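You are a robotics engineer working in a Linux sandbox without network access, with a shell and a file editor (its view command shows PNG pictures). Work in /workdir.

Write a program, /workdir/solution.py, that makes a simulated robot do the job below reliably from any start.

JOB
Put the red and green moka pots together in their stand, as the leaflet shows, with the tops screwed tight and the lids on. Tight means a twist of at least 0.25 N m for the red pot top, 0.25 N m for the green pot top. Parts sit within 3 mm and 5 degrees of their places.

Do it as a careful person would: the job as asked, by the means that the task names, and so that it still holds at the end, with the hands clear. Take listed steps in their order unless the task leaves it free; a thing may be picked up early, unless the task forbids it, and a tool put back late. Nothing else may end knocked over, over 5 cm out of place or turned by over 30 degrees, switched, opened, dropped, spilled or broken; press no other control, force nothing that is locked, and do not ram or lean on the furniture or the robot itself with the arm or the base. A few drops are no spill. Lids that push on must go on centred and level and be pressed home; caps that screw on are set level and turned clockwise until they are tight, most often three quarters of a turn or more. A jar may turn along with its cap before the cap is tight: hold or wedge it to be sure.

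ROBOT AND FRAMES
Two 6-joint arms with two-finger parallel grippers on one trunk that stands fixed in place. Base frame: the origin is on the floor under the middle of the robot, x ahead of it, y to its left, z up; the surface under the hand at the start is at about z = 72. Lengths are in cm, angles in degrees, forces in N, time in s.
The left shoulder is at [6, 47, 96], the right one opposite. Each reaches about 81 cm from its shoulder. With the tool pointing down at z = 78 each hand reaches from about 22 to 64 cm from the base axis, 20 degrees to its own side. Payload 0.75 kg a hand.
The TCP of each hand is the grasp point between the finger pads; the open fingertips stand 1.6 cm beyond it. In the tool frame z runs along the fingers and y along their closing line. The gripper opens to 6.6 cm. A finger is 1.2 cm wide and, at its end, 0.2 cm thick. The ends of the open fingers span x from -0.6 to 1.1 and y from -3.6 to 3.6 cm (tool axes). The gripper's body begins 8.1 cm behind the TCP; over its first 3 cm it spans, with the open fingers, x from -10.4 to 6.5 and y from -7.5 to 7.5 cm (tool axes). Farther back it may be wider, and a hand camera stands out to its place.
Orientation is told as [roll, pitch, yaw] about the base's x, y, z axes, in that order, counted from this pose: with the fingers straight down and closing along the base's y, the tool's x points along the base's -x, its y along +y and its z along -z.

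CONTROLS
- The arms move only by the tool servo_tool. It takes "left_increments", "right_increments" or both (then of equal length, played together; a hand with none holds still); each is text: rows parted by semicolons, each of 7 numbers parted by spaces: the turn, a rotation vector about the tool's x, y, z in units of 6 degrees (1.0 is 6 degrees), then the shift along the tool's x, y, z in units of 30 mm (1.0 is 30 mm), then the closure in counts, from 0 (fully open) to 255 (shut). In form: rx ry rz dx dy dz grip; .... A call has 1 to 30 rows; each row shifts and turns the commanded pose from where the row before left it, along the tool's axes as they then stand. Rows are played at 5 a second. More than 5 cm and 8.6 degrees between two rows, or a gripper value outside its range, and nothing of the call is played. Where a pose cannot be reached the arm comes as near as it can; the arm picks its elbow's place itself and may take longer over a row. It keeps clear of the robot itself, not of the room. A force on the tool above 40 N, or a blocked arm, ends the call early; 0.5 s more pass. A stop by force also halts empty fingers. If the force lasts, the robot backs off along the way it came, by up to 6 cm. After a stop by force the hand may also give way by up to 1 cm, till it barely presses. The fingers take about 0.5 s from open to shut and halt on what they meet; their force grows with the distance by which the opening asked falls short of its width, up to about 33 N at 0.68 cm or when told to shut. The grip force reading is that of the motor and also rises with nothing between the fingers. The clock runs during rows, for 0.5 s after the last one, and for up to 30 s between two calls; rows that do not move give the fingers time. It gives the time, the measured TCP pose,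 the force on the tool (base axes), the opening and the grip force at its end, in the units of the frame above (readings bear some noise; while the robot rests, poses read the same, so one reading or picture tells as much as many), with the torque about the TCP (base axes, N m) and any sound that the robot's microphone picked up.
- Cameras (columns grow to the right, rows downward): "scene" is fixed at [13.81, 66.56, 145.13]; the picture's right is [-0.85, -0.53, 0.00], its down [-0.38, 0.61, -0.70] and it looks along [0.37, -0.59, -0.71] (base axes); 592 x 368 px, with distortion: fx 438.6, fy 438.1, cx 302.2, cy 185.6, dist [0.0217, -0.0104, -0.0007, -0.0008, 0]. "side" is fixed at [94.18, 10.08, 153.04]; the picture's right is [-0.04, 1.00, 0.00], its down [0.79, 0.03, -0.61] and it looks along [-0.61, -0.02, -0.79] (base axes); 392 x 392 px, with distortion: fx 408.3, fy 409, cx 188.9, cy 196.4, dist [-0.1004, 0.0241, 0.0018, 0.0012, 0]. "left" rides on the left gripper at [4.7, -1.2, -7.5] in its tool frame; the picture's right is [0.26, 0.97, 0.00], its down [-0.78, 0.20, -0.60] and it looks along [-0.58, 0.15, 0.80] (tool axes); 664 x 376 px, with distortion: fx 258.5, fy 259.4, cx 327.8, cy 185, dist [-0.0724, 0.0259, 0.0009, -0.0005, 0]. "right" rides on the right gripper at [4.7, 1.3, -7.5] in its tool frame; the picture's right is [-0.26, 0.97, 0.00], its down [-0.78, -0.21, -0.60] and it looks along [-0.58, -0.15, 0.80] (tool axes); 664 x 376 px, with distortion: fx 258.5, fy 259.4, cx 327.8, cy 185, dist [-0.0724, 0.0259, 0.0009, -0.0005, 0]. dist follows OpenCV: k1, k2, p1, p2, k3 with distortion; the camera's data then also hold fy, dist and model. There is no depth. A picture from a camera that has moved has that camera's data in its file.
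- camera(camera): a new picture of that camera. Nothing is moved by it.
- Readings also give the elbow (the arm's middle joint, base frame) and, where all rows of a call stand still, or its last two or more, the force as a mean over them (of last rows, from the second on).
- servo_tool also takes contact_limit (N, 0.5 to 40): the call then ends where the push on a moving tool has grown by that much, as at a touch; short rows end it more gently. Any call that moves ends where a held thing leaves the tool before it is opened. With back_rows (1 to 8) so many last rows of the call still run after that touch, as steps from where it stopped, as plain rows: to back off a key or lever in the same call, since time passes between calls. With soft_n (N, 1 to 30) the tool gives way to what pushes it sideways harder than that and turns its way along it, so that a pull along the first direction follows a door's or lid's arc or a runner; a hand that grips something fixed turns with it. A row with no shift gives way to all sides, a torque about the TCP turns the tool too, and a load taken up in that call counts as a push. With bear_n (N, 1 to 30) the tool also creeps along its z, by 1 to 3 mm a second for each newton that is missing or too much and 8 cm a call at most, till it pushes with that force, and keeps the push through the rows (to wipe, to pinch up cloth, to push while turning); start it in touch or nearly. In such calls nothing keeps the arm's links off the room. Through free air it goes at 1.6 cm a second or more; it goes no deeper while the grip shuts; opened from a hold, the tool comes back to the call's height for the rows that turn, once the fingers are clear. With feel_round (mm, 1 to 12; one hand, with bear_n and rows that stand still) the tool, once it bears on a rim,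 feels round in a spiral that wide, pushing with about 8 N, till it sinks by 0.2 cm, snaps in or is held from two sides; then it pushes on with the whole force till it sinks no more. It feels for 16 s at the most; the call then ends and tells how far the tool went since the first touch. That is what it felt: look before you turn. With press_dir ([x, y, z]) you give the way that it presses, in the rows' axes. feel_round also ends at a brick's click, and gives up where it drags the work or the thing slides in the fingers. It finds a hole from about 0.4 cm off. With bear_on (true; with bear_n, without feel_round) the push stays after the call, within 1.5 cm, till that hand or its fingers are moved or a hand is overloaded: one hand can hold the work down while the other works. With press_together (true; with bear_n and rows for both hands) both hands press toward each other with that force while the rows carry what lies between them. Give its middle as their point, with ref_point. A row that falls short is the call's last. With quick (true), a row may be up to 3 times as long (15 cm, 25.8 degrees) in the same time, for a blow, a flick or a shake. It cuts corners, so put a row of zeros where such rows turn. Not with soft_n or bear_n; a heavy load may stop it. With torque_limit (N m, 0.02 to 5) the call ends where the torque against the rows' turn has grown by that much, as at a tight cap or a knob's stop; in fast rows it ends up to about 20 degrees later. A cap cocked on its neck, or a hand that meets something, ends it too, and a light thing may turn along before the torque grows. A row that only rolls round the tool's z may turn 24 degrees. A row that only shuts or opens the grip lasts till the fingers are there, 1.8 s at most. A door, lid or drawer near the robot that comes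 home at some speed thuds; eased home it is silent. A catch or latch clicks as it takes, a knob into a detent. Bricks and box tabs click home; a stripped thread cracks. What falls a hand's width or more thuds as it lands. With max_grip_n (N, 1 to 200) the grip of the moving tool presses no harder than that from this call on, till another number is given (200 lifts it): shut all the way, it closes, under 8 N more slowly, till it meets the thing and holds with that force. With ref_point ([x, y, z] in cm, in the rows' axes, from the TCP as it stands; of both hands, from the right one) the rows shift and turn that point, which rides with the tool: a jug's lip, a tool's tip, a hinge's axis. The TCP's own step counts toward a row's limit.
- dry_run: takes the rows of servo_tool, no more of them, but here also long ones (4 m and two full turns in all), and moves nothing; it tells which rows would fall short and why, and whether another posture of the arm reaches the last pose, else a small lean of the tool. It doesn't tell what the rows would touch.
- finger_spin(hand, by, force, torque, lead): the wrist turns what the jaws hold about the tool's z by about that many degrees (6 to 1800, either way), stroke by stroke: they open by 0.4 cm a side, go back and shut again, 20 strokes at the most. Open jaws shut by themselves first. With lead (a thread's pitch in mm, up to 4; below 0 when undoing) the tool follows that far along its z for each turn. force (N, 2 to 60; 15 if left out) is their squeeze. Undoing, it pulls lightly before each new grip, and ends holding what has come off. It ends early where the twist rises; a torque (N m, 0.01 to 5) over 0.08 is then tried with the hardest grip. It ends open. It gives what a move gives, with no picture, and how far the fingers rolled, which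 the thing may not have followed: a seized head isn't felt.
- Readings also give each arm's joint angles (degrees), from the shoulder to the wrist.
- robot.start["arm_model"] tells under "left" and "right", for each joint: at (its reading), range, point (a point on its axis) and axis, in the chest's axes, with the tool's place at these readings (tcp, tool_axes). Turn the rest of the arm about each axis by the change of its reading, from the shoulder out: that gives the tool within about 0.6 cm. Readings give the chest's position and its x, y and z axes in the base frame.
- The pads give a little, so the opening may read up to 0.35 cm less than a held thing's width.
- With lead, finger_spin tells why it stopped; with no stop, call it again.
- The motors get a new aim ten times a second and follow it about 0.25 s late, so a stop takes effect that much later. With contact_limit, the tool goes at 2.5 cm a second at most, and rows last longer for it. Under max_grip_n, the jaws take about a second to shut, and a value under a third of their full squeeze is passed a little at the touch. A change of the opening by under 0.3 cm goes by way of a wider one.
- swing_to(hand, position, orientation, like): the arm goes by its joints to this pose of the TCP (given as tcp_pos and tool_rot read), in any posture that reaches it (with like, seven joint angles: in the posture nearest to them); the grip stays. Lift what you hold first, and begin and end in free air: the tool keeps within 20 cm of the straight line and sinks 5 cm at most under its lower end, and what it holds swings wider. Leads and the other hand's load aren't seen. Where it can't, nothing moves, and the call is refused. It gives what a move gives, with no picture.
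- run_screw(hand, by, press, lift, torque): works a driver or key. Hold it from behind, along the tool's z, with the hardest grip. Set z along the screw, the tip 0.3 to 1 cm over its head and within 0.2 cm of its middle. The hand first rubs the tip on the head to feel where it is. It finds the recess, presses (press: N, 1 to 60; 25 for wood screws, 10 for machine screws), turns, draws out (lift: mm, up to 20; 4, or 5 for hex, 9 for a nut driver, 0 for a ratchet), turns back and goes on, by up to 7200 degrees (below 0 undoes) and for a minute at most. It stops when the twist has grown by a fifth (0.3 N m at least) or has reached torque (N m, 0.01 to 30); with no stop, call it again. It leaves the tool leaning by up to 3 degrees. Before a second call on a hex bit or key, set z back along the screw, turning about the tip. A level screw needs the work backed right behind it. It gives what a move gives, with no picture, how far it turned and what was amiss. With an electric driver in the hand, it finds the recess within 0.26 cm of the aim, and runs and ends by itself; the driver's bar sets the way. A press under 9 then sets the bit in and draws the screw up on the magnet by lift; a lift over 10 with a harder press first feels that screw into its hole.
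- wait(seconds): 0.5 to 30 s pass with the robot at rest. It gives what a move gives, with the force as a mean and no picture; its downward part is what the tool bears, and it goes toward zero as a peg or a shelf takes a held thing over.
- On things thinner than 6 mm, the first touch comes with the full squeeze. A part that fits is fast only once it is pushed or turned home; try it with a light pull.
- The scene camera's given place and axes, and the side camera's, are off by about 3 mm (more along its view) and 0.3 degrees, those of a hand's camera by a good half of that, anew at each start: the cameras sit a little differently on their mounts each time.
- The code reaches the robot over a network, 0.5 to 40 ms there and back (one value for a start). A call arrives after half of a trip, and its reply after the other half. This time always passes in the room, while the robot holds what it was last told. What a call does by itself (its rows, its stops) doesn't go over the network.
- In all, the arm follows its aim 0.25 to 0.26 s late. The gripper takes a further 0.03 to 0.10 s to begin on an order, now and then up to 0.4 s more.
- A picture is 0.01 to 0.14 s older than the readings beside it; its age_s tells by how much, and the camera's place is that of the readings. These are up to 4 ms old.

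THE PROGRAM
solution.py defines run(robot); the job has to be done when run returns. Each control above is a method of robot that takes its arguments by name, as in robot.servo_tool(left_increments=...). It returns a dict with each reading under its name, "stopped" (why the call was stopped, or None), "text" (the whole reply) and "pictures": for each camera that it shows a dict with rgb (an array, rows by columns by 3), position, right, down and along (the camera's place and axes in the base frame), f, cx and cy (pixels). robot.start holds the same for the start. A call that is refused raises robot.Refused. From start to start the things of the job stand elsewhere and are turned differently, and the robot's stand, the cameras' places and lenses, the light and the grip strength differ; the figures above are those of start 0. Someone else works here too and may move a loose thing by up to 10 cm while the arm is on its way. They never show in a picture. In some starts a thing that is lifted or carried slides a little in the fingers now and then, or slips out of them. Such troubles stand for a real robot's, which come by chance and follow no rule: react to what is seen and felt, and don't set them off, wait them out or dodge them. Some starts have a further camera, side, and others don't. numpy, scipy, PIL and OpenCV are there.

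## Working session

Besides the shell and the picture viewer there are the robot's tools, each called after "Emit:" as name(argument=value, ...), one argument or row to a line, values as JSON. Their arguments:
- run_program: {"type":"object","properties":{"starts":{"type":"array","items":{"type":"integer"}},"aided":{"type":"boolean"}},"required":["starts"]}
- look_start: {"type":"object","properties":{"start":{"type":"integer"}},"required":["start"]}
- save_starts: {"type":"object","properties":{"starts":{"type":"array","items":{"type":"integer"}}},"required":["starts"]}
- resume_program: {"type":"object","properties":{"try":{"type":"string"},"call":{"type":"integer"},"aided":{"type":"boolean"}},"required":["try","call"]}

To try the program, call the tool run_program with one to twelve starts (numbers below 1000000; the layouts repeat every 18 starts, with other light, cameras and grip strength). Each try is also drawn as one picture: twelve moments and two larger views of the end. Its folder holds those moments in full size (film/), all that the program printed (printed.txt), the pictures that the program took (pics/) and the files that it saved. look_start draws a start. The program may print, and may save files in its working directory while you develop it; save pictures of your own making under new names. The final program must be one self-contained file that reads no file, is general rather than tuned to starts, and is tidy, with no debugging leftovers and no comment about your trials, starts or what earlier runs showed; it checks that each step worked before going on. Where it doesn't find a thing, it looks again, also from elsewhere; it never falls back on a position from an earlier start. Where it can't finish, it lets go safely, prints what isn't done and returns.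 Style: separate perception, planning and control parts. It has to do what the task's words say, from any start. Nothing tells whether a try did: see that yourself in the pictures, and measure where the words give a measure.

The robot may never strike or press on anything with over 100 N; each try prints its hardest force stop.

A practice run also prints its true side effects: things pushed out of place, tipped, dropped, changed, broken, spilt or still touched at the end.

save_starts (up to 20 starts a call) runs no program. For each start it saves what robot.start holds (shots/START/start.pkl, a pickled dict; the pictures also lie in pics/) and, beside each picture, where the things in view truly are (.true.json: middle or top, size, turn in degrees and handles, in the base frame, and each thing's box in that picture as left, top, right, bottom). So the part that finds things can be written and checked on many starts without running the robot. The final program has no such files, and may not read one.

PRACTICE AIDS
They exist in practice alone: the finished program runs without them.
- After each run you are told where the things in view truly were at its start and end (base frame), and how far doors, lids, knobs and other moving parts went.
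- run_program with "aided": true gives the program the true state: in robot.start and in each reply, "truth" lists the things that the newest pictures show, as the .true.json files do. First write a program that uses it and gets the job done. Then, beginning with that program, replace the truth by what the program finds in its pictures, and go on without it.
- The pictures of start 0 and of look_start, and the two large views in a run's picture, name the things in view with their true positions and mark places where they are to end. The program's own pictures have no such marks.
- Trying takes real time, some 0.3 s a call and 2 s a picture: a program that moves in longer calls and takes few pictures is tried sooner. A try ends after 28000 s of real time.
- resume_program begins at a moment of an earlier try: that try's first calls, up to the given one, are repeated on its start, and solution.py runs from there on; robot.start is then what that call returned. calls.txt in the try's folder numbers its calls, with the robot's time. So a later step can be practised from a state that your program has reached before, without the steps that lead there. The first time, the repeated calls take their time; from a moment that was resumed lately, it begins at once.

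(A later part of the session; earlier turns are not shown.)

```bash
cd /workdir && cat build.sh && cat src/ORDER && wc -l src/*.py && diff -rq src src_1600; cat src/a_geometry.py src/a2_things.py
```

```text
#!/bin/bash
cd /workdir
CORE=$(ls src/*.py | sort -V | tr '\n' ' ')
case "$1" in
 core) cat $(cat src/ORDER) exp/dbg.py "${@:2}" > solution.py;;
 final) cat $(cat src/ORDER) > solution.py;;
esac
python3 -c "import ast;ast.parse(open('solution.py').read())"
src/a_geometry.py src/a2_things.py src/b_view.py src/c_calib.py src/d_detect.py src/e_fallen.py src/p_plan.py src/x_arm.py src/y_job.py
    72 src/a2_things.py
   195 src/a_geometry.py
   219 src/b_view.py
   172 src/c_calib.py
   294 src/d_detect.py
   130 src/e_fallen.py
   503 src/p_plan.py
   246 src/x_arm.py
   510 src/y_job.py
  2341 total
import collections
import itertools
import math
from dataclasses import dataclass, replace

import cv2
import numpy as np
from scipy import ndimage, sparse
from scipy.optimize import linear_sum_assignment
from scipy.sparse import csgraph
from scipy.spatial.transform import Rotation

# ======================================================================================
# Geometry and kinematics (cm and radians, unless a name or comment says degrees)
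# ======================================================================================

ORIGIN, UP = np.zeros(3), np.array([0.0, 0.0, 1.0])
TOOL_DOWN = np.diag([-1.0, 1.0, -1.0])
MOVING_JOINTS = [0, 1, 3, 4, 5, 6]
rad, deg, norm = np.radians, np.degrees, np.linalg.norm
ROLL_RANGE = rad(166)  # of the last joint, either way, with some to spare
LEAST_BEND = rad(12)   # of the wrist, which can't follow when it is nearly straight


def turn(vector):
    """Rotation matrix of a rotation vector."""
    return cv2.Rodrigues(np.asarray(vector, float))[0]


def turn_of(matrix):
    """Rotation vector of a rotation matrix."""
    return Rotation.from_matrix(matrix).as_rotvec()


def nearest_rotation(matrix):
    left, _, right = np.linalg.svd(matrix)
    return left @ right


def unit(vectors):
    return vectors / norm(vectors, axis=-1, keepdims=True)


def wrap(angle):
    return (angle + np.pi) % (2 * np.pi) - np.pi


def bearing(vector):
    return math.atan2(vector[1], vector[0])


def level(angle):
    """Level unit vector with this bearing."""
    return np.array([math.cos(angle), math.sin(angle), 0.0])


def at_height(point, z):
    return np.array([point[0], point[1], z], float)


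def hand_yaw(axes):
    """The bearing that the hand's camera faces."""
    return bearing(axes[:, 1]) - np.pi / 2


def hand_axes(yaw, lean=0.0):
    """Tool axes with the camera facing `yaw` and the fingers leaning that way by `lean`."""
    return turn(UP * yaw) @ turn([0.0, -lean, 0.0]) @ TOOL_DOWN


@dataclass(eq=False)
class Pose:
    point: np.ndarray
    axes: np.ndarray

    def to_world(self, local):
        return self.point + np.asarray(local) @ self.axes.T

    def to_local(self, world):
        return (np.asarray(world) - self.point) @ self.axes

    def shifted(self, shift):
        return Pose(self.point + shift, self.axes)

    def turned(self, vector, about):
        rotation = turn(vector)
        return Pose(about + rotation @ (self.point - about), rotation @ self.axes)

    def __matmul__(self, local):
        return Pose(self.to_world(local.point), self.axes @ local.axes)

    @property
    def inverse(self):
        return Pose(-self.point @ self.axes, self.axes.T)

    @property
    def yaw(self):
        return bearing(self.axes[:, 0])

    @property
    def tilt(self):
        return math.acos(min(1.0, abs(self.axes[2, 2])))

    def error_to(self, other):
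        return np.r_[other.point - self.point, turn_of(other.axes @ self.axes.T)]


def upright(point, yaw=0.0):
    return Pose(np.array(point, float), turn(UP * yaw))


class Chain:
    """The six joints of one arm."""

    def __init__(self, model, chest):
        self.home = rad(np.array(model["at"])[MOVING_JOINTS])
        self.limits = rad(np.array(model["range"])[MOVING_JOINTS])
        self.points = chest.to_world(np.array(model["point"])[MOVING_JOINTS])
        axes = np.array(model["axis"])[MOVING_JOINTS] @ chest.axes.T
        self.axes = axes / norm(axes, axis=1)[:, None]
        tool_axes = nearest_rotation(chest.axes @ np.array(model["tool_axes"]).T)
        self.tool = Pose(chest.to_world(model["tcp"]), tool_axes)
        self.shoulder, elbow, wrist = self.points[[1, 2, 4]]
        self.span = norm(elbow - self.shoulder) + norm(wrist - elbow)
        self.hand_length = norm(self.tool.point - wrist)

    def state(self, joints):
        """Tool pose, Jacobian and a point on each joint's axis."""
        rotation, shift = np.eye(3), np.zeros(3)
        axes, points = np.zeros((6, 3)), np.zeros((6, 3))
        for i in range(6):
            axes[i], points[i] = rotation @ self.axes[i], rotation @ self.points[i] + shift
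            rotation = rotation @ turn(self.axes[i] * (joints[i] - self.home[i]))
            shift = points[i] - rotation @ self.points[i]
        pose = Pose(rotation @ self.tool.point + shift, rotation @ self.tool.axes)
        return pose, np.vstack([np.cross(axes, pose.point - points).T, axes.T]), points

    def pose(self, joints):
        return self.state(joints)[0]

    def solve(self, pose, seed):
        """Joint angles near `seed` that bring the tool to `pose`, or as near as they can."""
        joints = np.array(seed, float)
        for _ in range(40):
            reached, jacobian, _ = self.state(joints)
            error = reached.error_to(pose)
            if np.abs(error).max() < 1e-5:
                break
            step = np.linalg.solve(jacobian.T @ jacobian + 1e-4 * np.eye(6), jacobian.T @ error)
            joints = np.clip(joints + step * min(1.0, 0.25 / np.abs(step).max()), *self.limits.T)
        return joints

    def wrist(self, pose):
        return pose.point - self.hand_length * pose.axes[:, 2]

    def slack(self, pose):
        """How much farther the arm could stretch with the hand turned as in `pose`."""
        return self.span - norm(self.wrist(pose) - self.shoulder)

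    def bend(self, pose):
        """How far the hand is bent down from the forearm's line."""
        offset, along = self.wrist(pose) - self.shoulder, pose.axes[:, 2]
        forearm = math.atan2(offset[2], norm(offset[:2])) - math.acos(min(1.0, norm(offset) / self.span))
        return forearm - math.atan2(along[2], along @ level(bearing(offset)))

    def heading(self, point):
        return bearing(point - self.shoulder)

    def roll(self, pose):
        """About the angle of the last joint in `pose`."""
        return wrap(hand_yaw(pose.axes) - self.heading(self.wrist(pose)))

    def line(self, start, end, step):
        """Poses on the straight way, `step` cm apart, with the roll kept inside the wrist's range."""
        swing = self.roll(end) - self.roll(start)
        swing += wrap(self.heading(self.wrist(end)) - self.heading(self.wrist(start)))
        tilt, shift = turn_of(turn(-UP * swing) @ end.axes @ start.axes.T), end.point - start.point
        count = max(1, math.ceil(norm(shift) / step), math.ceil(math.hypot(swing, norm(tilt)) / rad(7.0)))
        poses = [Pose(start.point + shift * share, turn(UP * swing * share) @ turn(tilt * share) @ start.axes)
                 for share in np.arange(1, count + 1) / count]
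        return [self.drawn_in(self.bent(pose), 0.5) for pose in poses]

    def bent(self, pose):
        """The pose, with the hand pointing farther down if the wrist would be nearly straight."""
        while (lack := LEAST_BEND - self.bend(pose)) > rad(0.5):
            pose = pose.turned(level(self.heading(self.wrist(pose)) + np.pi / 2) * lack, pose.point)
        return pose

    def drawn_in(self, pose, slack):
        """The pose, shifted toward the shoulder if the arm would have less slack than that."""
        offset = self.wrist(pose) - self.shoulder
        excess = norm(offset[:2]) - math.sqrt(max((self.span - slack) ** 2 - offset[2] ** 2, 0.0))
        return pose.shifted(-level(bearing(offset)) * max(excess, 0.0))


# ======================================================================================
# The things of the job
# ======================================================================================

SIZES = ("large", "small")  # the red pot and the green pot
KINDS = ("boiler", "funnel", "gasket", "plate", "top", "lid")  # in the leaflet's order


@dataclass(frozen=True)
class Shape:
    """A round part. Heights count from its foot."""
    kind: str
    size: str
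    radius: float
    height: float
    rings: tuple        # radius and height of the edges that show from above
    profile: tuple      # the same for the corners of its side, if it is tall enough to fall over
    seat: float         # height of its foot over the board when it has been set in its place
    entry: float        # how far over its seat it meets the part under it
    held_width: float
    held_height: float  # where the pads touch it
    tip_height: float   # of the fingertips when they hold it
    squeeze: float      # N

    def __str__(self):
        return f"{self.size} {self.kind}"

    @property
    def overlap(self):
        """How far the fingers reach down beside it."""
        return self.height - self.tip_height

    def foot_heights(self, axes):
        """How high the middle of its foot is over what it lies on, for each of these axes."""
        return np.max([radius * norm(axes[..., :2], axis=-1) - height * axes[..., 2]
                       for radius, height in self.profile + self.rings], axis=0)


def pot_shapes(size):
    neck, tall, top = (2.4, 6.2, 7.4) if size == "large" else (2.0, 5.4, 6.4)
    cup, rim = tall - 0.92, tall + 1.5
    return [
        Shape("boiler", size, neck + 0.6, tall, ((neck + 0.02, tall), (neck - 0.22, tall)),
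              ((neck + 0.55, 0.05), (neck + 0.6, tall - 2.5), (neck + 0.1, tall - 1.5), (neck + 0.02, tall)),
              1.5, 0.9, 2 * neck + 1.1, tall - 2.2, tall - 2.8, 20),
        Shape("funnel", size, neck, cup, ((neck + 0.035, cup), (neck - 0.36, cup)),
              ((0.45, 0.0), (0.45, cup - 2.6), (neck - 0.3, cup - 1.7), (neck - 0.25, cup)),
              2.5, 3.0, 2 * neck - 0.15, cup - 0.05, cup - 0.55, 15),
        Shape("gasket", size, neck + 0.25, 0.8, ((neck + 0.27, 0.78), (neck - 0.44, 0.55)), (),
              rim - 0.3, 0.4, 2 * neck + 0.45, 0.5, 0.18, 18),
        Shape("plate", size, neck - 0.15, 1.2, ((neck - 0.15, 0.15),), (),
              rim + 0.3, 0.3, 1.1, 0.85, 0.4, 18),
        Shape("top", size, neck + 0.7, top, ((neck + 0.71, top), (neck + 0.47, top), (0.42, top - 1.2)),
              ((neck + 0.63, 0.0), (neck + 0.63, 1.9), (neck + 0.68, top)),
              rim - 0.85, 1.4, 2 * neck + 1.3, top - 0.3, top - 2.4, 30),
        Shape("lid", size, neck + 0.7, 3.1, ((neck + 0.7, 0.8), (0.57, 3.1)), (),
              rim + top - 2.0, 0.7, 1.5, 2.6, 1.8, 20)]


SHAPES = {(shape.kind, size): shape for size in SIZES for shape in pot_shapes(size)}
HANDLE_LENGTH = 3.2  # beyond a top's rim
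COLLAR_HEIGHT = 2.0  # of the wider foot of a top, on which the fingertips can press

STAND_SIZE, POCKET_FLOOR = (21.0, 8.4, 2.4), 1.5
POCKETS = {"large": (-6.0, 3.07), "small": (6.0, 2.67)}  # place along the stand, radius

BOARD_SIZE = (54.0, 33.0)
HOLDERS = ((5.0, -11.5, 0.0), (-5.0, -11.5, 0.0))  # on the board, for the funnels
RAILS = ((14.0, -11.5, 0.0), (-14.0, -11.5, 0.0))  # on the board, for the filter plates
HOLDER_RADIUS, HOLDER_HEIGHT, RAIL_HEIGHT = 1.5, 1.6, 0.7
```

```bash
cd /workdir && cat src/b_view.py src/c_calib.py
```

```text
# ======================================================================================
# Perception: pictures and edges
# ======================================================================================

# Outline of the finger on the tool's +y side, with y counted from its pad.
FINGER_OUTLINE = np.array(
    [(x, y, 1.65) for x in (-0.6, 0.8) for y in (0.0, 0.3)]
    + [(x, y, -3.7) for x in (-2.9, 1.3) for y in (0.3, 2.2)]
    + [(1.9, 1.2, -3.7), (1.9, 2.6, -3.7)]
    + [(x, y, -6.0) for x in (-3.5, 1.6) for y in (0.3, 4.0)])


def sample(image, pixels):
    """Bilinear samples of an image at an array of (column, row) places."""
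    flat = np.asarray(pixels, np.float32).reshape(-1, 2)
    padded = np.vstack([flat, np.zeros((-len(flat) % 512, 2), np.float32)]).reshape(-1, 512, 2)
    values = cv2.remap(image, padded, None, cv2.INTER_LINEAR, borderMode=cv2.BORDER_CONSTANT)
    values = values.reshape(-1, *image.shape[2:])[:len(flat)]
    return values.reshape(pixels.shape[:-1] + image.shape[2:])


class View:
    """A picture and the camera that took it."""

    def __init__(self, picture):
        self.rgb = np.ascontiguousarray(picture["rgb"])
        self.focal = np.array([picture["f"], picture.get("fy", picture["f"])], float)
        self.middle = np.array([picture["cx"], picture["cy"]], float)
        self.distortion = np.array(picture.get("dist", np.zeros(5)), float)
        axes = nearest_rotation(np.array([picture[k] for k in ("right", "down", "along")]).T)
        self.camera = Pose(np.array(picture["position"], float), axes)
        self.tone = cv2.GaussianBlur(self.rgb.astype(np.float32) / 255, (0, 0), 0.6) ** 0.7
        self.free = np.zeros(self.rgb.shape[:2], np.float32)  # 1 where the picture shows the room
        self.free[4:-4, 4:-4] = 1

    def hide(self, points):
        """Leaves the convex thing with these corner points out of the picture's free part."""
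        hull = cv2.convexHull(self.project(points).round().astype(np.int32))
        cv2.fillConvexPoly(self.free, hull, 0)
        cv2.polylines(self.free, [hull], True, 0, 6)

    def project(self, points):
        local = self.camera.to_local(points)
        depth = np.maximum(local[..., 2], 0.05)
        x, y = local[..., 0] / depth, local[..., 1] / depth
        r2 = np.minimum(x * x + y * y, 9.0)
        k1, k2, p1, p2, k3 = self.distortion
        gain = 1 + r2 * (k1 + r2 * (k2 + r2 * k3))
        bent = np.stack([x * gain + 2 * p1 * x * y + p2 * (r2 + 2 * x * x),
                         y * gain + p1 * (r2 + 2 * y * y) + 2 * p2 * x * y], -1)
        return np.clip(bent * self.focal + self.middle, -4000, 4000)

    def undistort(self, pixels):
        matrix = np.diag(np.r_[self.focal, 1.0])
        matrix[:2, 2] = self.middle
        pixels = np.asarray(pixels, float).reshape(-1, 1, 2)
        flat = cv2.undistortPointsIter(pixels, matrix, self.distortion, None, None, (3, 30, 1e-8))
        return flat.reshape(-1, 2)

    def sees(self, points):
        return sample(self.free, self.project(points)) > 0.99

    def normals(self, points, tangents):
        """Pixels of points on a curve and the curve's normals in the picture."""
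        pixels = self.project(points)
        along = self.project(points + 0.01 * tangents) - pixels
        along /= norm(along, axis=-1, keepdims=True) + 1e-12
        return pixels, np.stack([-along[..., 1], along[..., 0]], -1)

    def trace(self, points, tangents, reach):
        """Looks for the edge within `reach` pixels of each point on a curve."""
        pixels, normals = self.normals(points, tangents)
        steps = np.arange(-reach - 0.75, reach + 0.8, 0.25)
        profile = sample(self.tone, pixels[:, None] + steps[:, None] * normals[:, None])
        change, steps = profile[:, 4:] - profile[:, :-4], steps[2:-2]
        strength = norm(change, axis=2)
        peak = np.zeros(strength.shape, bool)
        peak[:, 1:-1] = (strength[:, 1:-1] >= strength[:, :-2]) & (strength[:, 1:-1] > strength[:, 2:])
        merit = peak * np.sqrt(strength) * np.exp(-0.5 * (steps / reach) ** 2)
        rows, best = np.arange(len(points)), np.clip(merit.argmax(1), 1, len(steps) - 2)
        before, top, after = (strength[rows, best + k] for k in (-1, 0, 1))
        fine = np.clip(0.5 * (before - after) / (before - 2 * top + after - 1e-9), -1, 1)
        visible = sample(self.free, pixels) > 0.99
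        found = visible & (merit.max(1) > 0)
        slope = np.stack([((self.project(points + 0.01 * axis) - pixels) * normals).sum(1) / 0.01
                          for axis in np.eye(3)], 1)
        glare = visible & (profile.min(axis=(1, 2)) > 0.97)
        return Trace(steps[best] + 0.25 * fine, slope, top * found, np.sign(change[rows, best].sum(1)), visible, glare)


class HandView(View):
    """A hand camera's picture, with the arm's readings when it was taken."""

    def __init__(self, picture, side, joints, read_tool, opening):
        super().__init__(picture)
        self.side, self.joints, self.tool = side, joints, read_tool
        self.mount = Pose(read_tool.to_local(self.camera.point), read_tool.axes.T @ self.camera.axes)
        for sign in (1, -1):
            self.hide(read_tool.to_world((FINGER_OUTLINE + [0, opening / 2, 0]) * [1, sign, 1]))


@dataclass
class Trace:
    offset: np.ndarray    # pixels from each point to its edge
    slope: np.ndarray     # pixels that the point moves that way for a cm along x, y and z
    strength: np.ndarray
    sign: np.ndarray      # 1 where the picture gets brighter that way
    visible: np.ndarray
    glare: np.ndarray     # where the picture is too bright to show an edge


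def edge_weights(strength, miss, reach):
    return strength ** 2 / (strength ** 2 + 0.04 ** 2) / (1 + (miss / (0.4 * reach)) ** 2) ** 2


@dataclass
class Outline:
    """Edges of a thing as points with tangents, in the thing's own frame."""
    points: np.ndarray
    tangents: np.ndarray

    @staticmethod
    def rings(rings, spacing=0.2):
        points, tangents = [], []
        for radius, height in rings:
            count = max(16, int(2 * np.pi * radius / spacing))
            angle = np.arange(count) * 2 * np.pi / count
            cos, sin, one = np.cos(angle), np.sin(angle), np.ones(count)
            points.append(np.c_[radius * cos, radius * sin, height * one])
            tangents.append(np.c_[-sin, cos, 0 * one])
        return Outline(np.vstack(points), np.vstack(tangents))

    @staticmethod
    def lines(lines, spacing):
        points, tangents = [], []
        for start, end in np.array(lines, float):
            count = max(1, int(norm(end - start) / spacing))
            points.append(start + (np.arange(count)[:, None] + 0.5) / count * (end - start))
            tangents.append(np.tile(unit(end - start), (count, 1)))
        return Outline(np.vstack(points), np.vstack(tangents))

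    @staticmethod
    def rectangle(length, width, height, spacing):
        corners = np.array([(1, 1, 1), (-1, 1, 1), (-1, -1, 1), (1, -1, 1)]) * [length / 2, width / 2, height]
        return Outline.lines(list(zip(corners, np.roll(corners, -1, 0))), spacing)

    def shifted(self, shift):
        return Outline(self.points + shift, self.tangents)

    def shown(self, pose, eye):
        """The points and tangents that a thing in this pose shows to an eye; for these edges, to any eye."""
        return pose.to_world(self.points), self.tangents @ pose.axes.T

    def __add__(self, other):
        return Outline(np.vstack([self.points, other.points]), np.vstack([self.tangents, other.tangents]))


@dataclass
class Fit:
    pose: Pose
    support: float  # share of the visible outline that lies on an edge
    seen: float     # share of the outline that is visible


def edge_scores(views, points, tangents):
    """How well each row of points, with their tangents, lies on edges in the views."""
    total, count = 0.0, 0.25 * points.shape[1]
    for view in views:
        pixels, normals = view.normals(points, tangents)
        soft = cv2.GaussianBlur(view.tone, (0, 0), 1.0)
        slope_x, slope_y = (sample(cv2.Sobel(soft, -1, *order), pixels) for order in ((1, 0), (0, 1)))
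        across = norm(slope_x * normals[..., :1] + slope_y * normals[..., 1:], axis=-1)
        along = norm(slope_x * normals[..., 1:] - slope_y * normals[..., :1], axis=-1)
        visible = sample(view.free, pixels) > 0.99
        total += (visible * (across - 2 * along).clip(0) / (across + 0.25)).sum(1)
        count += visible.sum(1)
    return total / count


def search_outline(view, outline, pose, span, step=0.07):
    """The few level shifts of `pose`, within `span`, at which the outline lies best on edges."""
    ticks = np.arange(-span, span + 1e-6, step)
    shifts = np.stack(np.meshgrid(ticks, ticks, [0.0]), -1).reshape(-1, 1, 3)
    points, tangents = outline.shown(pose, view.camera.point)
    scores = edge_scores([view], points[::2] + shifts, tangents[::2])
    peaks = scores * (scores == ndimage.maximum_filter(scores.reshape(len(ticks), -1), 3).ravel())
    return [pose.shifted(shift) for shift in shifts[np.argsort(-peaks)[:3], 0]]


def fit_outline(views, outline, pose, spread, reaches=(4, 3, 2, 1.5, 1.5)):
    """Refines `pose` so that the outline lies on the edges in the views.

    `spread` is how far the pose may be off: three shifts and three turns along its own axes.
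    Bright things bleed into dark ones in a picture; that shift is fitted along with the pose.
    """
    start, bleed = pose, 0.1
    frame = np.kron(np.eye(2), start.axes)
    prior = np.zeros((7, 7))
    prior[:6, :6] = frame @ np.diag(1 / np.square(spread)) @ frame.T
    prior[6, 6] = 1 / 0.1 ** 2
    for reach in reaches:
        curves = [outline.shown(pose, view.camera.point) for view in views]
        traces = [view.trace(*curve, reach) for view, curve in zip(views, curves)]
        rows = np.vstack([np.c_[trace.slope, np.cross(points - pose.point, trace.slope), -trace.sign]
                          for trace, (points, _) in zip(traces, curves)])
        offset = np.concatenate([trace.offset for trace in traces])
        strength = np.concatenate([trace.strength for trace in traces])
        wanted = np.r_[pose.error_to(start), 0.1]
        step = np.r_[np.zeros(6), bleed]
        for _ in range(4):
            weighted = rows.T * edge_weights(strength, offset - rows @ step, reach)
            step = np.linalg.solve(weighted @ rows + prior, weighted @ offset + prior @ wanted)
        pose, bleed = Pose(pose.point + step[:3], turn(step[3:6]) @ pose.axes), step[6]
    visible = np.concatenate([trace.visible for trace in traces])
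    hits = (np.abs(offset - rows @ step) < 0.6) & (strength > 0.025)
    glare = sum(trace.glare.sum() for trace in traces)
    return Fit(pose, hits.sum() / max(visible.sum() - 0.7 * glare, 1), visible.mean())


# ======================================================================================
# Perception: where the hands truly are
# ======================================================================================

EDGE_WEIGHT = 0.5  # of a point on an edge, whose errors are shared with its neighbours


class Calibration:
    """What an arm's readings are off by: its joints' zeros and its camera's seat."""

    SPREAD = np.r_[rad([1.0, 1.0, 1.0, 3.0, 3.0, 3.0]), [0.17] * 3, rad([0.17] * 3)]

    def __init__(self, chain):
        self.chain, self.values = chain, np.zeros(12)

    @property
    def offsets(self):
        return self.values[:6]

    def tool(self, joints):
        return self.chain.pose(joints + self.offsets)

    def place(self, view):
        """Sets the view's camera pose. Returns how that pose changes with the values."""
        tool, jacobian, _ = self.chain.state(view.joints + self.offsets)
        view.tool = tool
        view.camera = Pose(tool.to_world(view.mount.point + self.values[6:9]),
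                           tool.axes @ turn(self.values[9:]) @ view.mount.axes)
        jacobian[:3] += np.cross(jacobian[3:].T, view.camera.point - tool.point).T
        return np.hstack([jacobian, np.kron(np.eye(2), tool.axes)])


def find_features(view):
    """Undistorted places and descriptors of the distinct spots in a view."""
    grey = (np.sqrt(cv2.cvtColor(view.rgb, cv2.COLOR_RGB2GRAY) / 255) * 255).astype(np.uint8)
    mask = cv2.erode(view.free.astype(np.uint8), np.ones((9, 9), np.uint8))
    sift = cv2.SIFT_create(nfeatures=1500, contrastThreshold=0.015, enable_precise_upscale=True)
    spots, descriptors = sift.detectAndCompute(grey, mask)
    if len(spots) < 2:
        return np.zeros((2, 2)), np.zeros((2, 128), np.float32)
    return view.undistort([spot.pt for spot in spots]), np.sqrt(descriptors / descriptors.sum(1, keepdims=True))


def match_features(first, second):
    """Index pairs of the spots that two views share."""
    likeness = first[1] @ second[1].T
    ours, theirs = np.arange(len(likeness)), likeness.argmax(1)
    best, mutual = likeness[ours, theirs], likeness.argmax(0)[theirs] == ours
    likeness[ours, theirs] = 0
    pairs = np.c_[ours, theirs][mutual & (1 - best < 0.5 * (1 - likeness.max(1)))]
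    if len(pairs) < 12:
        return []
    _, agree = cv2.findEssentialMat(first[0][pairs[:, 0]], second[0][pairs[:, 1]], np.eye(3),
                                    cv2.RANSAC, 0.999, 0.004)
    return pairs[agree.ravel() > 0] if agree is not None and agree.sum() >= 12 else []


def find_tracks(views):
    """Spots seen in three or more views: for each sighting its spot, its view and its place."""
    features = [find_features(view) for view in views]
    owner = np.concatenate([[i] * len(places) for i, (places, _) in enumerate(features)])
    first = np.searchsorted(owner, np.arange(len(views)))
    links = np.array([(first[i] + ours, first[j] + theirs) for i in range(len(views)) for j in range(i)
                      for ours, theirs in match_features(features[i], features[j])]).reshape(-1, 2)
    graph = sparse.coo_matrix((np.ones(len(links)), links.T), (len(owner),) * 2)
    count, spot = csgraph.connected_components(graph, directed=False)
    sightings = np.bincount(spot)
    distinct_views = np.bincount(np.unique(np.c_[spot, owner], axis=0)[:, 0], minlength=count)
    keep = ((sightings >= 3) & (sightings == distinct_views))[spot]
    places = np.vstack([places for places, _ in features])
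    return np.unique(spot[keep], return_inverse=True)[1], owner[keep], places[keep]


def calibrate(views, calibrations):
    """Fits the arms' calibrations so that the views agree on the spots that they share.

    Returns how firmly that fixes the calibrations' values, as an information matrix.
    """
    sides = list(calibrations)
    prior = np.tile(1 / Calibration.SPREAD ** 2, len(sides))
    spot, owner, places = find_tracks(views)
    if len(spot) == 0:
        return np.diag(prior)
    gather = sparse.csr_matrix((np.ones(len(spot)), (spot, np.arange(len(spot)))))

    def per_spot(values):
        return (gather @ values.reshape(len(spot), -1)).reshape(-1, *values.shape[1:])

    def cameras():
        slopes = np.zeros((len(views), 6, len(sides), 12))
        for slope, view in zip(slopes, views):
            slope[:, sides.index(view.side)] = calibrations[view.side].place(view)
        return (np.array([view.camera.point for view in views])[owner],
                np.array([view.camera.axes for view in views])[owner],
                slopes.reshape(len(views), 6, -1)[owner])

    def triangulate(centres, axes):
        rays = np.einsum("nij,nj->ni", axes, np.c_[places, np.ones(len(places))])
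        rays /= norm(rays, axis=1)[:, None]
        across = np.eye(3) - rays[:, :, None] * rays[:, None]
        guess = centres + 35.0 * rays
        return np.linalg.solve(per_spot(across + 1e-4 * np.eye(3)),
                               per_spot(across @ centres[..., None] + 1e-4 * guess[..., None]))[..., 0]

    focal = views[0].focal[0]
    for round_ in range(26):
        centres, axes, slopes = cameras()
        if round_ in (0, 4, 8):
            points = triangulate(centres, axes)
        offset = points[spot] - centres
        local = np.einsum("nji,nj->ni", axes, offset)
        depth = np.maximum(local[:, 2:], 1.0)
        miss = (local[:, :2] / depth - places) * focal
        weight = (local[:, 2] > 4) / (1 + (miss ** 2).sum(1) / max(0.6, 30 * 0.75 ** round_) ** 2) / 0.6
        by_local = np.concatenate([np.tile(np.eye(2), (len(spot), 1, 1)), (-local[:, :2] / depth)[..., None]], 2)
        by_point = by_local @ axes.transpose(0, 2, 1) * (focal * weight / depth[:, 0])[:, None, None]
        by_values = np.concatenate([-by_point, np.cross(by_point, offset[:, None])], 2) @ slopes
        weighted = (miss * weight[:, None])[..., None]
        transposed = by_point.transpose(0, 2, 1)
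        inverse = np.linalg.inv(per_spot(transposed @ by_point) + 1e-3 * np.eye(3))
        coupling, pull = per_spot(transposed @ by_values), per_spot(transposed @ weighted)
        rows, shared = by_values.reshape(-1, len(prior)), (inverse @ coupling).reshape(-1, len(prior))
        values = np.concatenate([calibrations[side].values for side in sides])
        information = rows.T @ rows - coupling.reshape(shared.shape).T @ shared + np.diag(prior)
        step = -np.linalg.solve(information, rows.T @ weighted.ravel() - shared.T @ pull.ravel() + prior * values)
        points -= (inverse @ (pull + coupling @ step[:, None]))[..., 0]
        for side, part in zip(sides, (values + step).reshape(-1, 12)):
            calibrations[side].values = part
    cameras()
    return information


def refine(views, calibrations, information, things):
    """Fits the calibrations and the things' places together, to the things' edges in the views.

    The things stay upright and keep their heights over one another.
    """
    sides, count = list(calibrations), len(information)
    prior = np.diag(np.r_[np.zeros(count), 1.0, 100.0, np.tile([1.0, 1.0, 100.0], len(things))])
    prior[:count, :count] = information
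    total = np.zeros(len(prior))  # the change so far: values, height, bleed, each thing's x, y and yaw
    for reach in (4, 2.5, 1.5, 1.5):
        blocks, traces = [], []
        for view in views:
            by_values, first = calibrations[view.side].place(view), 12 * sides.index(view.side)
            for i, thing in enumerate(things):
                points = thing.pose.to_world(thing.outline.points)
                if view.sees(points).mean() < 0.3:
                    continue
                trace = view.trace(points, thing.outline.tangents @ thing.pose.axes.T, reach)
                block, slope = np.zeros((len(points), len(prior))), trace.slope
                block[:, first:first + 12] = -np.c_[slope, np.cross(points - view.camera.point, slope)] @ by_values
                block[:, count:count + 2] = np.c_[slope[:, 2], -trace.sign]
                by_yaw = np.cross(points - thing.pose.point, slope)[:, 2]
                block[:, count + 2 + 3 * i:][:, :3] = np.c_[slope[:, :2], by_yaw]
                blocks.append(block)
                traces.append(trace)
        rows, strength = np.vstack(blocks), np.concatenate([trace.strength for trace in traces])
        offset = np.concatenate([trace.offset for trace in traces]) - rows[:, count + 1] * total[count + 1]
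        step = np.zeros(len(prior))
        for _ in range(3):
            weighted = rows.T * edge_weights(strength, offset - rows @ step, reach) * EDGE_WEIGHT
            step = np.linalg.solve(weighted @ rows + prior, weighted @ offset - prior @ total)
        total += step
        for side, change in zip(sides, step[:count].reshape(-1, 12)):
            calibrations[side].values += change
        for thing, (x, y, yaw) in zip(things, step[count + 2:].reshape(-1, 3)):
            thing.pose = thing.pose.turned(UP * yaw, thing.pose.point).shifted([x, y, step[count]])
    for view in views:
        calibrations[view.side].place(view)
```

```bash
cd /workdir && cat src/d_detect.py
```

```text
# ======================================================================================
# Perception: finding the things
# ======================================================================================

BOARD_HEIGHT = 73.2  # about; it is measured
RESTING_HEIGHTS = (0.0, -1.2, POCKET_FLOOR, STAND_SIZE[2])  # over the board: it, the table, a pocket, the stand
LEAST_SUPPORT, GOOD_SUPPORT = 0.42, 0.7  # share of an outline that must, and that should lie on edges
BOARD_OUTLINE = Outline.rectangle(*BOARD_SIZE, 0.0, 1.0)
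STAND_OUTLINE = sum((Outline.rings([(radius, STAND_SIZE[2])]).shifted([along, 0, 0])
                     for along, radius in POCKETS.values()), Outline.rectangle(*STAND_SIZE, 0.3))

# Blueness, greenness and lightness, counted from the board's.
BOARD_TINT, WOOD, COFFEE = (0.0, 0.0, 0.0), (-0.5, -0.02, -0.05), (-0.75, -0.03, -0.15)
WHITE, DARK_METAL = (-0.2, 0.0, 0.27), (-0.2, 0.01, -0.3)
PAINT = {"large": (-0.75, -0.21, -0.1), "small": (-0.09, 0.21, -0.1)}
SHADED_PAINT = {"large": (-0.47, -0.11, -0.6), "small": (-0.18, 0.09, -0.6)}


def patches(shape):
    """What a part looks like from above: inner radius, outer radius, height and tint of its patches."""
    return {"boiler": [(0.0, 1.3, shape.height, DARK_METAL)],
            "funnel": [(0.0, 1.3, shape.rings[0][1], COFFEE)],
            "gasket": [(shape.radius - 0.5, shape.radius - 0.2, 0.8, WHITE), (0.0, 0.9, 0.55, BOARD_TINT)],
            "plate": [(0.7, 1.3, 0.15, WHITE)],
            "top": [(0.8, 2.0, shape.height, SHADED_PAINT[shape.size])],
            "lid": [(1.2, 2.2, 0.8, PAINT[shape.size])]}[shape.kind]


@dataclass(eq=False)
class Thing:
    outline: Outline
    pose: Pose          # of its foot; a top's x axis points along its handle
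    shape: Shape = None

    def __str__(self):
        return str(self.shape or "stand")

    @property
    def middle(self):
        """The middle of a part's upper rim."""
        return self.pose.to_world([0.0, 0.0, self.shape.rings[0][1]])

    @property
    def fallen(self):
        return bool(self.shape and self.shape.profile) and self.pose.axes[2, 2] < math.cos(rad(12))


def tints(tone):
    red, green, blue = np.moveaxis(np.log(tone + 0.05), -1, 0)
    return np.stack([blue - red, green - (red + blue) / 2, (red + green + blue) / 3], -1)


def likeness(tint, wanted):
    """From 1 for the wanted tint down to 0 for a very different one."""
    spread = np.array([0.07, 0.04, 0.35]) + [0.2, 0.25, 0.0] * np.abs(wanted)
    return 1 / (1 + (((tint - wanted) / spread) ** 2).sum(-1) / 4)


def board_points(board, margin):
    """A grid of points on the board, up to `margin` from its edges."""
    ticks = (np.arange(margin - size / 2, size / 2 - margin + 0.1, 0.5) for size in BOARD_SIZE)
    return board.to_world(np.stack(np.meshgrid(*ticks, [0.0]), -1).reshape(-1, 3))


def balanced(views, board):
    """The views that show enough of the board, with their tints counted from the board's."""
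    points, kept = board_points(board, 1.0), []
    for view in views:
        tint = tints(view.tone)
        seen = sample(tint, view.project(points))[view.sees(points)]
        if len(seen) > 150:
            view.tint = np.float32(tint - np.median(seen[seen[:, 0] >= np.median(seen[:, 0])], axis=0))
            kept.append(view)
    return kept


class Chart:
    """Views redrawn from straight above, as they meet level planes."""

    def __init__(self, views, middle, half_size, cell):
        self.views, self.cell, self.layers = views, cell, {}
        xs, ys = (centre + np.arange(-half, half + cell / 2, cell) for centre, half in zip(middle, half_size))
        self.grid = np.stack(np.meshgrid(xs, ys, [middle[2]], indexing="ij"), -1)[:, :, 0]

    def layer(self, height):
        """Sums over the views, at this height: their weights, tints and doubled edge directions."""
        height = round(height, 2)
        if height not in self.layers:
            coarse = cv2.resize(self.grid, None, fx=0.25, fy=0.25) + UP * height
            empty = np.zeros(self.grid.shape[:2] + (6,), np.float32)
            self.layers[height] = sum((self.share(view, coarse) for view in self.views), empty)
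        return self.layers[height]

    def share(self, view, coarse):
        ray, size = view.camera.point - coarse, self.grid.shape[1::-1]
        sharpness = cv2.resize(np.float32(20 * ray[..., 2] / (ray ** 2).sum(2)).clip(0, 1), size)
        pixels = cv2.resize(np.float32(view.project(coarse)), size)
        tone, free, tint = (cv2.remap(image, pixels, None, cv2.INTER_LINEAR)
                            for image in (view.tone, view.free, view.tint))
        weight, soft = (free > 0.99) * sharpness ** 2, cv2.GaussianBlur(tone, (5, 5), 0.8)
        by_x, by_y = (cv2.Sobel(soft, -1, *order, scale=1 / 8) for order in ((0, 1), (1, 0)))
        cos, sin = (cv2.transform(part, np.ones((1, 3))) for part in (by_x ** 2 - by_y ** 2, 2 * by_x * by_y))
        gain = weight / (cv2.magnitude(cos, sin) + 0.025 ** 2)
        return cv2.merge([weight, *(weight * plane for plane in cv2.split(tint)), gain * cos, gain * sin])

    def offsets(self, reach):
        ticks = np.arange(-math.ceil(reach / self.cell), math.ceil(reach / self.cell) + 1) * self.cell
        return np.meshgrid(ticks, ticks, indexing="ij")

    @staticmethod
    def gather(image, kernel):
        return cv2.filter2D(np.float32(image), -1, np.float32(kernel), borderType=cv2.BORDER_CONSTANT)

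    def tint(self, height):
        sums = self.layer(height)
        return sums[..., 1:4] / (sums[..., :1] + 1e-4)

    def patch_tint(self, inner, outer, height):
        distance = np.hypot(*self.offsets(outer))
        kernel = (distance >= inner) & (distance <= outer)
        sums = self.gather(self.layer(height)[..., :4], kernel / kernel.sum())
        return sums[..., 1:] / (sums[..., :1] + 1e-3)

    def ring_score(self, radius, height):
        """For each place: how much of a ring around it lies on edges, from -1 to 1."""
        x, y = self.offsets(radius + 3 * self.cell)
        kernel, angle = np.exp(-((np.hypot(x, y) - radius) / self.cell) ** 2), 2 * np.arctan2(y, x)
        kernel, sums = kernel / kernel.sum(), self.layer(height)
        edges = self.gather(sums[..., 4], kernel * np.cos(angle)) + self.gather(sums[..., 5], kernel * np.sin(angle))
        return edges / (self.gather(sums[..., 0], kernel) + 0.1)

    def rings_score(self, rings, lift):
        scores = [self.ring_score(radius, height + lift) for radius, height in rings]
        return np.average(scores, axis=0, weights=[radius for radius, _ in rings])

    def part_scores(self, shape, lift):
        """For each place: how well the edges and the colours fit this part, standing `lift` over the board."""
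        edges = self.rings_score(shape.rings, lift)
        if shape.kind == "plate":  # unlike a gasket, it has no hole
            edges -= self.ring_score(shape.radius - 0.7, 0.15 + lift).clip(0)
        return edges, np.prod([likeness(self.patch_tint(inner, outer, height + lift), tint)
                               for inner, outer, height, tint in patches(shape)], axis=0)

    def best_box(self, merit, size, yaws):
        """The box in which the merit stands out most from the merit just around it, and by how much."""
        x, y = self.offsets(norm(size) / 2 + 3)
        scores = []
        for yaw in yaws:
            beyond = np.maximum(np.abs(x * math.cos(yaw) + y * math.sin(yaw)) - size[0] / 2,
                                np.abs(y * math.cos(yaw) - x * math.sin(yaw)) - size[1] / 2)
            inside, around = beyond < 0, (beyond > 0) & (beyond < 2)
            scores.append(self.gather(merit, inside / inside.sum() - around / around.sum()))
        which, row, column = np.unravel_index(np.argmax(scores), (len(yaws),) + merit.shape)
        return upright(self.grid[row, column], yaws[which]), np.max(scores)


def glimpse_board(views):
    """Where the blue board lies, roughly, or None. Its x axis points to the robot's left."""
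    for view in views:
        view.tint = np.float32(tints(view.tone))
    chart = Chart(views, (45.0, 0.0, BOARD_HEIGHT), (35, 65), 0.5)
    blue, green, _ = cv2.split(chart.tint(0.0))
    pose, contrast = chart.best_box((blue - 2 * np.abs(green)).clip(0, 0.2), BOARD_SIZE, rad(np.arange(60, 121, 2)))
    return pose if contrast > 0.02 else None


def find_board(views):
    pose = glimpse_board(views)
    if pose is None:
        return None
    fit = fit_outline(views, BOARD_OUTLINE, pose, [1, 1, 0.3, 1e-4, 1e-4, 0.03], reaches=(10, 6, 4, 3, 2))
    return Thing(BOARD_OUTLINE, fit.pose)


def find_stand(views, board):
    """The stand, with its x axis pointing from the large pocket to the small one, or None."""
    chart = Chart(balanced(views, board), board.point, (24, 34), 0.25)
    tint = chart.tint(STAND_SIZE[2])
    on_board = (np.abs(board.to_local(chart.grid))[..., :2] < np.divide(BOARD_SIZE, 2)).all(2)
    pose, _ = chart.best_box(on_board * likeness(tint, WOOD) * (1 - likeness(tint, BOARD_TINT)), STAND_SIZE[:2],
                             rad(np.arange(0, 180, 3)))
    fits = [fit_outline(chart.views, STAND_OUTLINE, pose.turned(UP * flip, pose.point),
                        [1, 1, 0.2, 1e-4, 1e-4, 0.05], reaches=(8, 5, 3, 2, 1.5)) for flip in (0, np.pi)]
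    best = max(fits, key=lambda fit: fit.support)
    return Thing(STAND_OUTLINE, best.pose) if best.support > 0.4 else None


def find_loaded_stand(views, board, near, uppermost):
    """The stand, somewhere about the pose `near`, found by the thing that is uppermost at each pocket, or None."""
    chart, scores = Chart(balanced(views, board), near.point, (20, 20), 0.125), []
    for thing, (_, radius) in zip(uppermost, POCKETS.values()):
        rings = thing.shape.rings if thing.shape else [(radius, STAND_SIZE[2])]
        scores.append(ndimage.maximum_filter(chart.rings_score(rings, thing.pose.point[2] - near.point[2]).clip(0), 3))
    yaws = near.yaw + rad(np.arange(-40, 41))
    pairs = np.array([np.prod([ndimage.shift(score, -along * level(yaw)[:2] / chart.cell, order=0)
                               for score, (along, _) in zip(scores, POCKETS.values())], axis=0) for yaw in yaws])
    which, row, column = np.unravel_index(pairs.argmax(), pairs.shape)
    return Thing(STAND_OUTLINE, upright(chart.grid[row, column], yaws[which])) if pairs.max() > 0.2 else None


def handle_yaw(views, shape, foot):
    """The bearing of a top's handle, from the edges of its bar and of the spout opposite."""
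    rim, top = shape.radius, shape.height
    outline = Outline.lines([[(rim + 0.3, y, top - 1.0), (rim + 2.0, y, top - 1.0)] for y in (-0.38, 0.38)]
                            + [[(-rim - 0.5, 0, top), (-rim + 0.1, y, top)] for y in (-0.85, 0.85)], 0.1)
    yaws = rad(np.arange(0, 360, 1.5))
    axes = np.array([turn(UP * yaw).T for yaw in yaws])
    scores = edge_scores(views, foot + outline.points @ axes, outline.tangents @ axes)
    return yaws[ndimage.gaussian_filter1d(scores, 1.5, mode="wrap").argmax()]


def part_candidates(chart, board, shape, lifts):
    """Places where a part may stand: for each its merit, how well the colours fit, and the part's foot."""
    to_holder = np.min([norm(chart.grid - board.to_world(place), axis=2) for place in HOLDERS], axis=0)
    for lift in {*lifts, RAIL_HEIGHT * (shape.kind == "plate")}:
        edges, colours = chart.part_scores(shape, lift)
        merit = edges * colours * (shape.kind == "funnel" or to_holder > 2.0)
        peaks = (edges == ndimage.maximum_filter(edges, 9)) & (merit > 0.2)
        yield from zip(merit[peaks], colours[peaks], chart.grid[peaks] + UP * lift)


def find_parts(views, board, shapes, taken=(), lifts=(0.0,), near=None):
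    """Those of the parts that show in the views, away from the things that are `taken`."""
    area = (board.point, (22, 33)) if near is None else (at_height(near, board.point[2]), (17, 17))
    chart = Chart(balanced(views, board), *area, 0.125)
    if not chart.views:
        return {}
    candidates = [(merit, colours, foot, i) for i, shape in enumerate(shapes)
                  for merit, colours, foot in part_candidates(chart, board, shape, lifts)
                  if all(norm((foot - other.pose.point)[:2]) > other.shape.radius for other in taken)]
    sites, feet, scores = [], {}, np.zeros((len(shapes), len(candidates)))
    tries, least = collections.Counter(), 0.75 + 0.8 / max(len(chart.views), 4)  # few views agree more often by chance
    for merit, colours, foot, i in sorted(candidates, key=lambda candidate: -candidate[0]):
        site = next((j for j, other in enumerate(sites) if norm((foot - other)[:2]) < 3.3), len(sites))
        if site == len(sites):
            sites.append(foot)
        tries[i, site] += 1
        if tries[i, site] <= len(lifts):
            fit = fit_outline(chart.views, Outline.rings(shapes[i].rings), upright(foot),
                              [0.3, 0.3, 0.02, 1e-4, 1e-4, 1e-4], reaches=(3, 2, 1.5))
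            if merit + fit.support > least and fit.support * colours > scores[i, site]:
                scores[i, site], feet[i, site] = fit.support * colours, fit.pose.point
    found = {}
    for i, site in zip(*linear_sum_assignment(scores, maximize=True)):
        if (i, site) in feet:
            shape, foot = shapes[i], feet[i, site]
            yaw = handle_yaw(chart.views, shape, foot) if shape.kind == "top" else 0.0
            found[shape] = Thing(Outline.rings(shape.rings), upright(foot, yaw), shape)
    return found


def shows(views, board, part):
    """Whether the views show a part at its place, by its edges and its colour."""
    inner, outer, height, tint = patches(part.shape)[0]
    chart = Chart(balanced(views, board), part.pose.point, (4, 4), 0.125)
    fit = fit_outline(views, part.outline, part.pose, [0.2, 0.2, 0.1, 0.01, 0.01, 1e-3], (2, 1.5))
    return (fit.support > LEAST_SUPPORT and bool(chart.views)
            and likeness(chart.patch_tint(inner, outer, height)[32, 32], tint) > 0.45)


def as_seated(view, part):
    """A seated part with the edges that show it best. A plate, white on white, shows by the gasket round it."""
    if part.shape.kind != "plate":
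        return part
    upper, lower = (Outline.rings([(part.shape.radius + 0.4, z)]) for z in (0.18, -0.6))
    facing = ((part.pose.to_local(view.camera.point) - lower.points) * lower.points)[:, :2].sum(1) > 0
    return replace(part, outline=upper + Outline(lower.points[facing], lower.tangents[facing]))


def measure(view, thing, span=1.2, rise=0.1, tilt=0.005, askew=False):
    """The pose of a thing that is about where it is thought to be, or None if it isn't there.

    It may be `span` to the side, about `rise` higher or lower, and tilted by about `tilt`. With
    `askew` it may also have swung in the fingers, or hang by one side on the rim of the part under it.
    """
    def fits(start, tilt, reaches=(3, 2.5, 2, 1.5, 1.5)):
        spread = [1, 1, rise, tilt, tilt, 1e-3 if thing.shape else 0.03]
        return [fit_outline([view], thing.outline, pose, spread, reaches)
                for pose in [start, *search_outline(view, thing.outline, start, span)]]

    def merit(fit):
        miss = thing.pose.error_to(fit.pose)
        return fit.support - 0.1 * norm(miss[:3]) - 0.5 * norm(miss[3:])

    found = fits(thing.pose, tilt)
    if askew and max(found, key=merit).support < GOOD_SUPPORT:
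        for pose in (thing.pose.shifted(UP * rise * share) for share in (-2.6, -1.3, 0.0)):
            found += fits(pose, tilt) + fits(pose, tilt, (7, 5, 4, 3, 2, 1.5, 1.5))
        for way in range(0, 360, 60):
            found += fits(thing.pose.turned(level(rad(way)) * rad(7), thing.middle).shifted(UP * 0.2), 0.06)
    fit = max(found, key=merit)
    return fit.pose if fit.seen > 0.1 and fit.support > LEAST_SUPPORT else None
```

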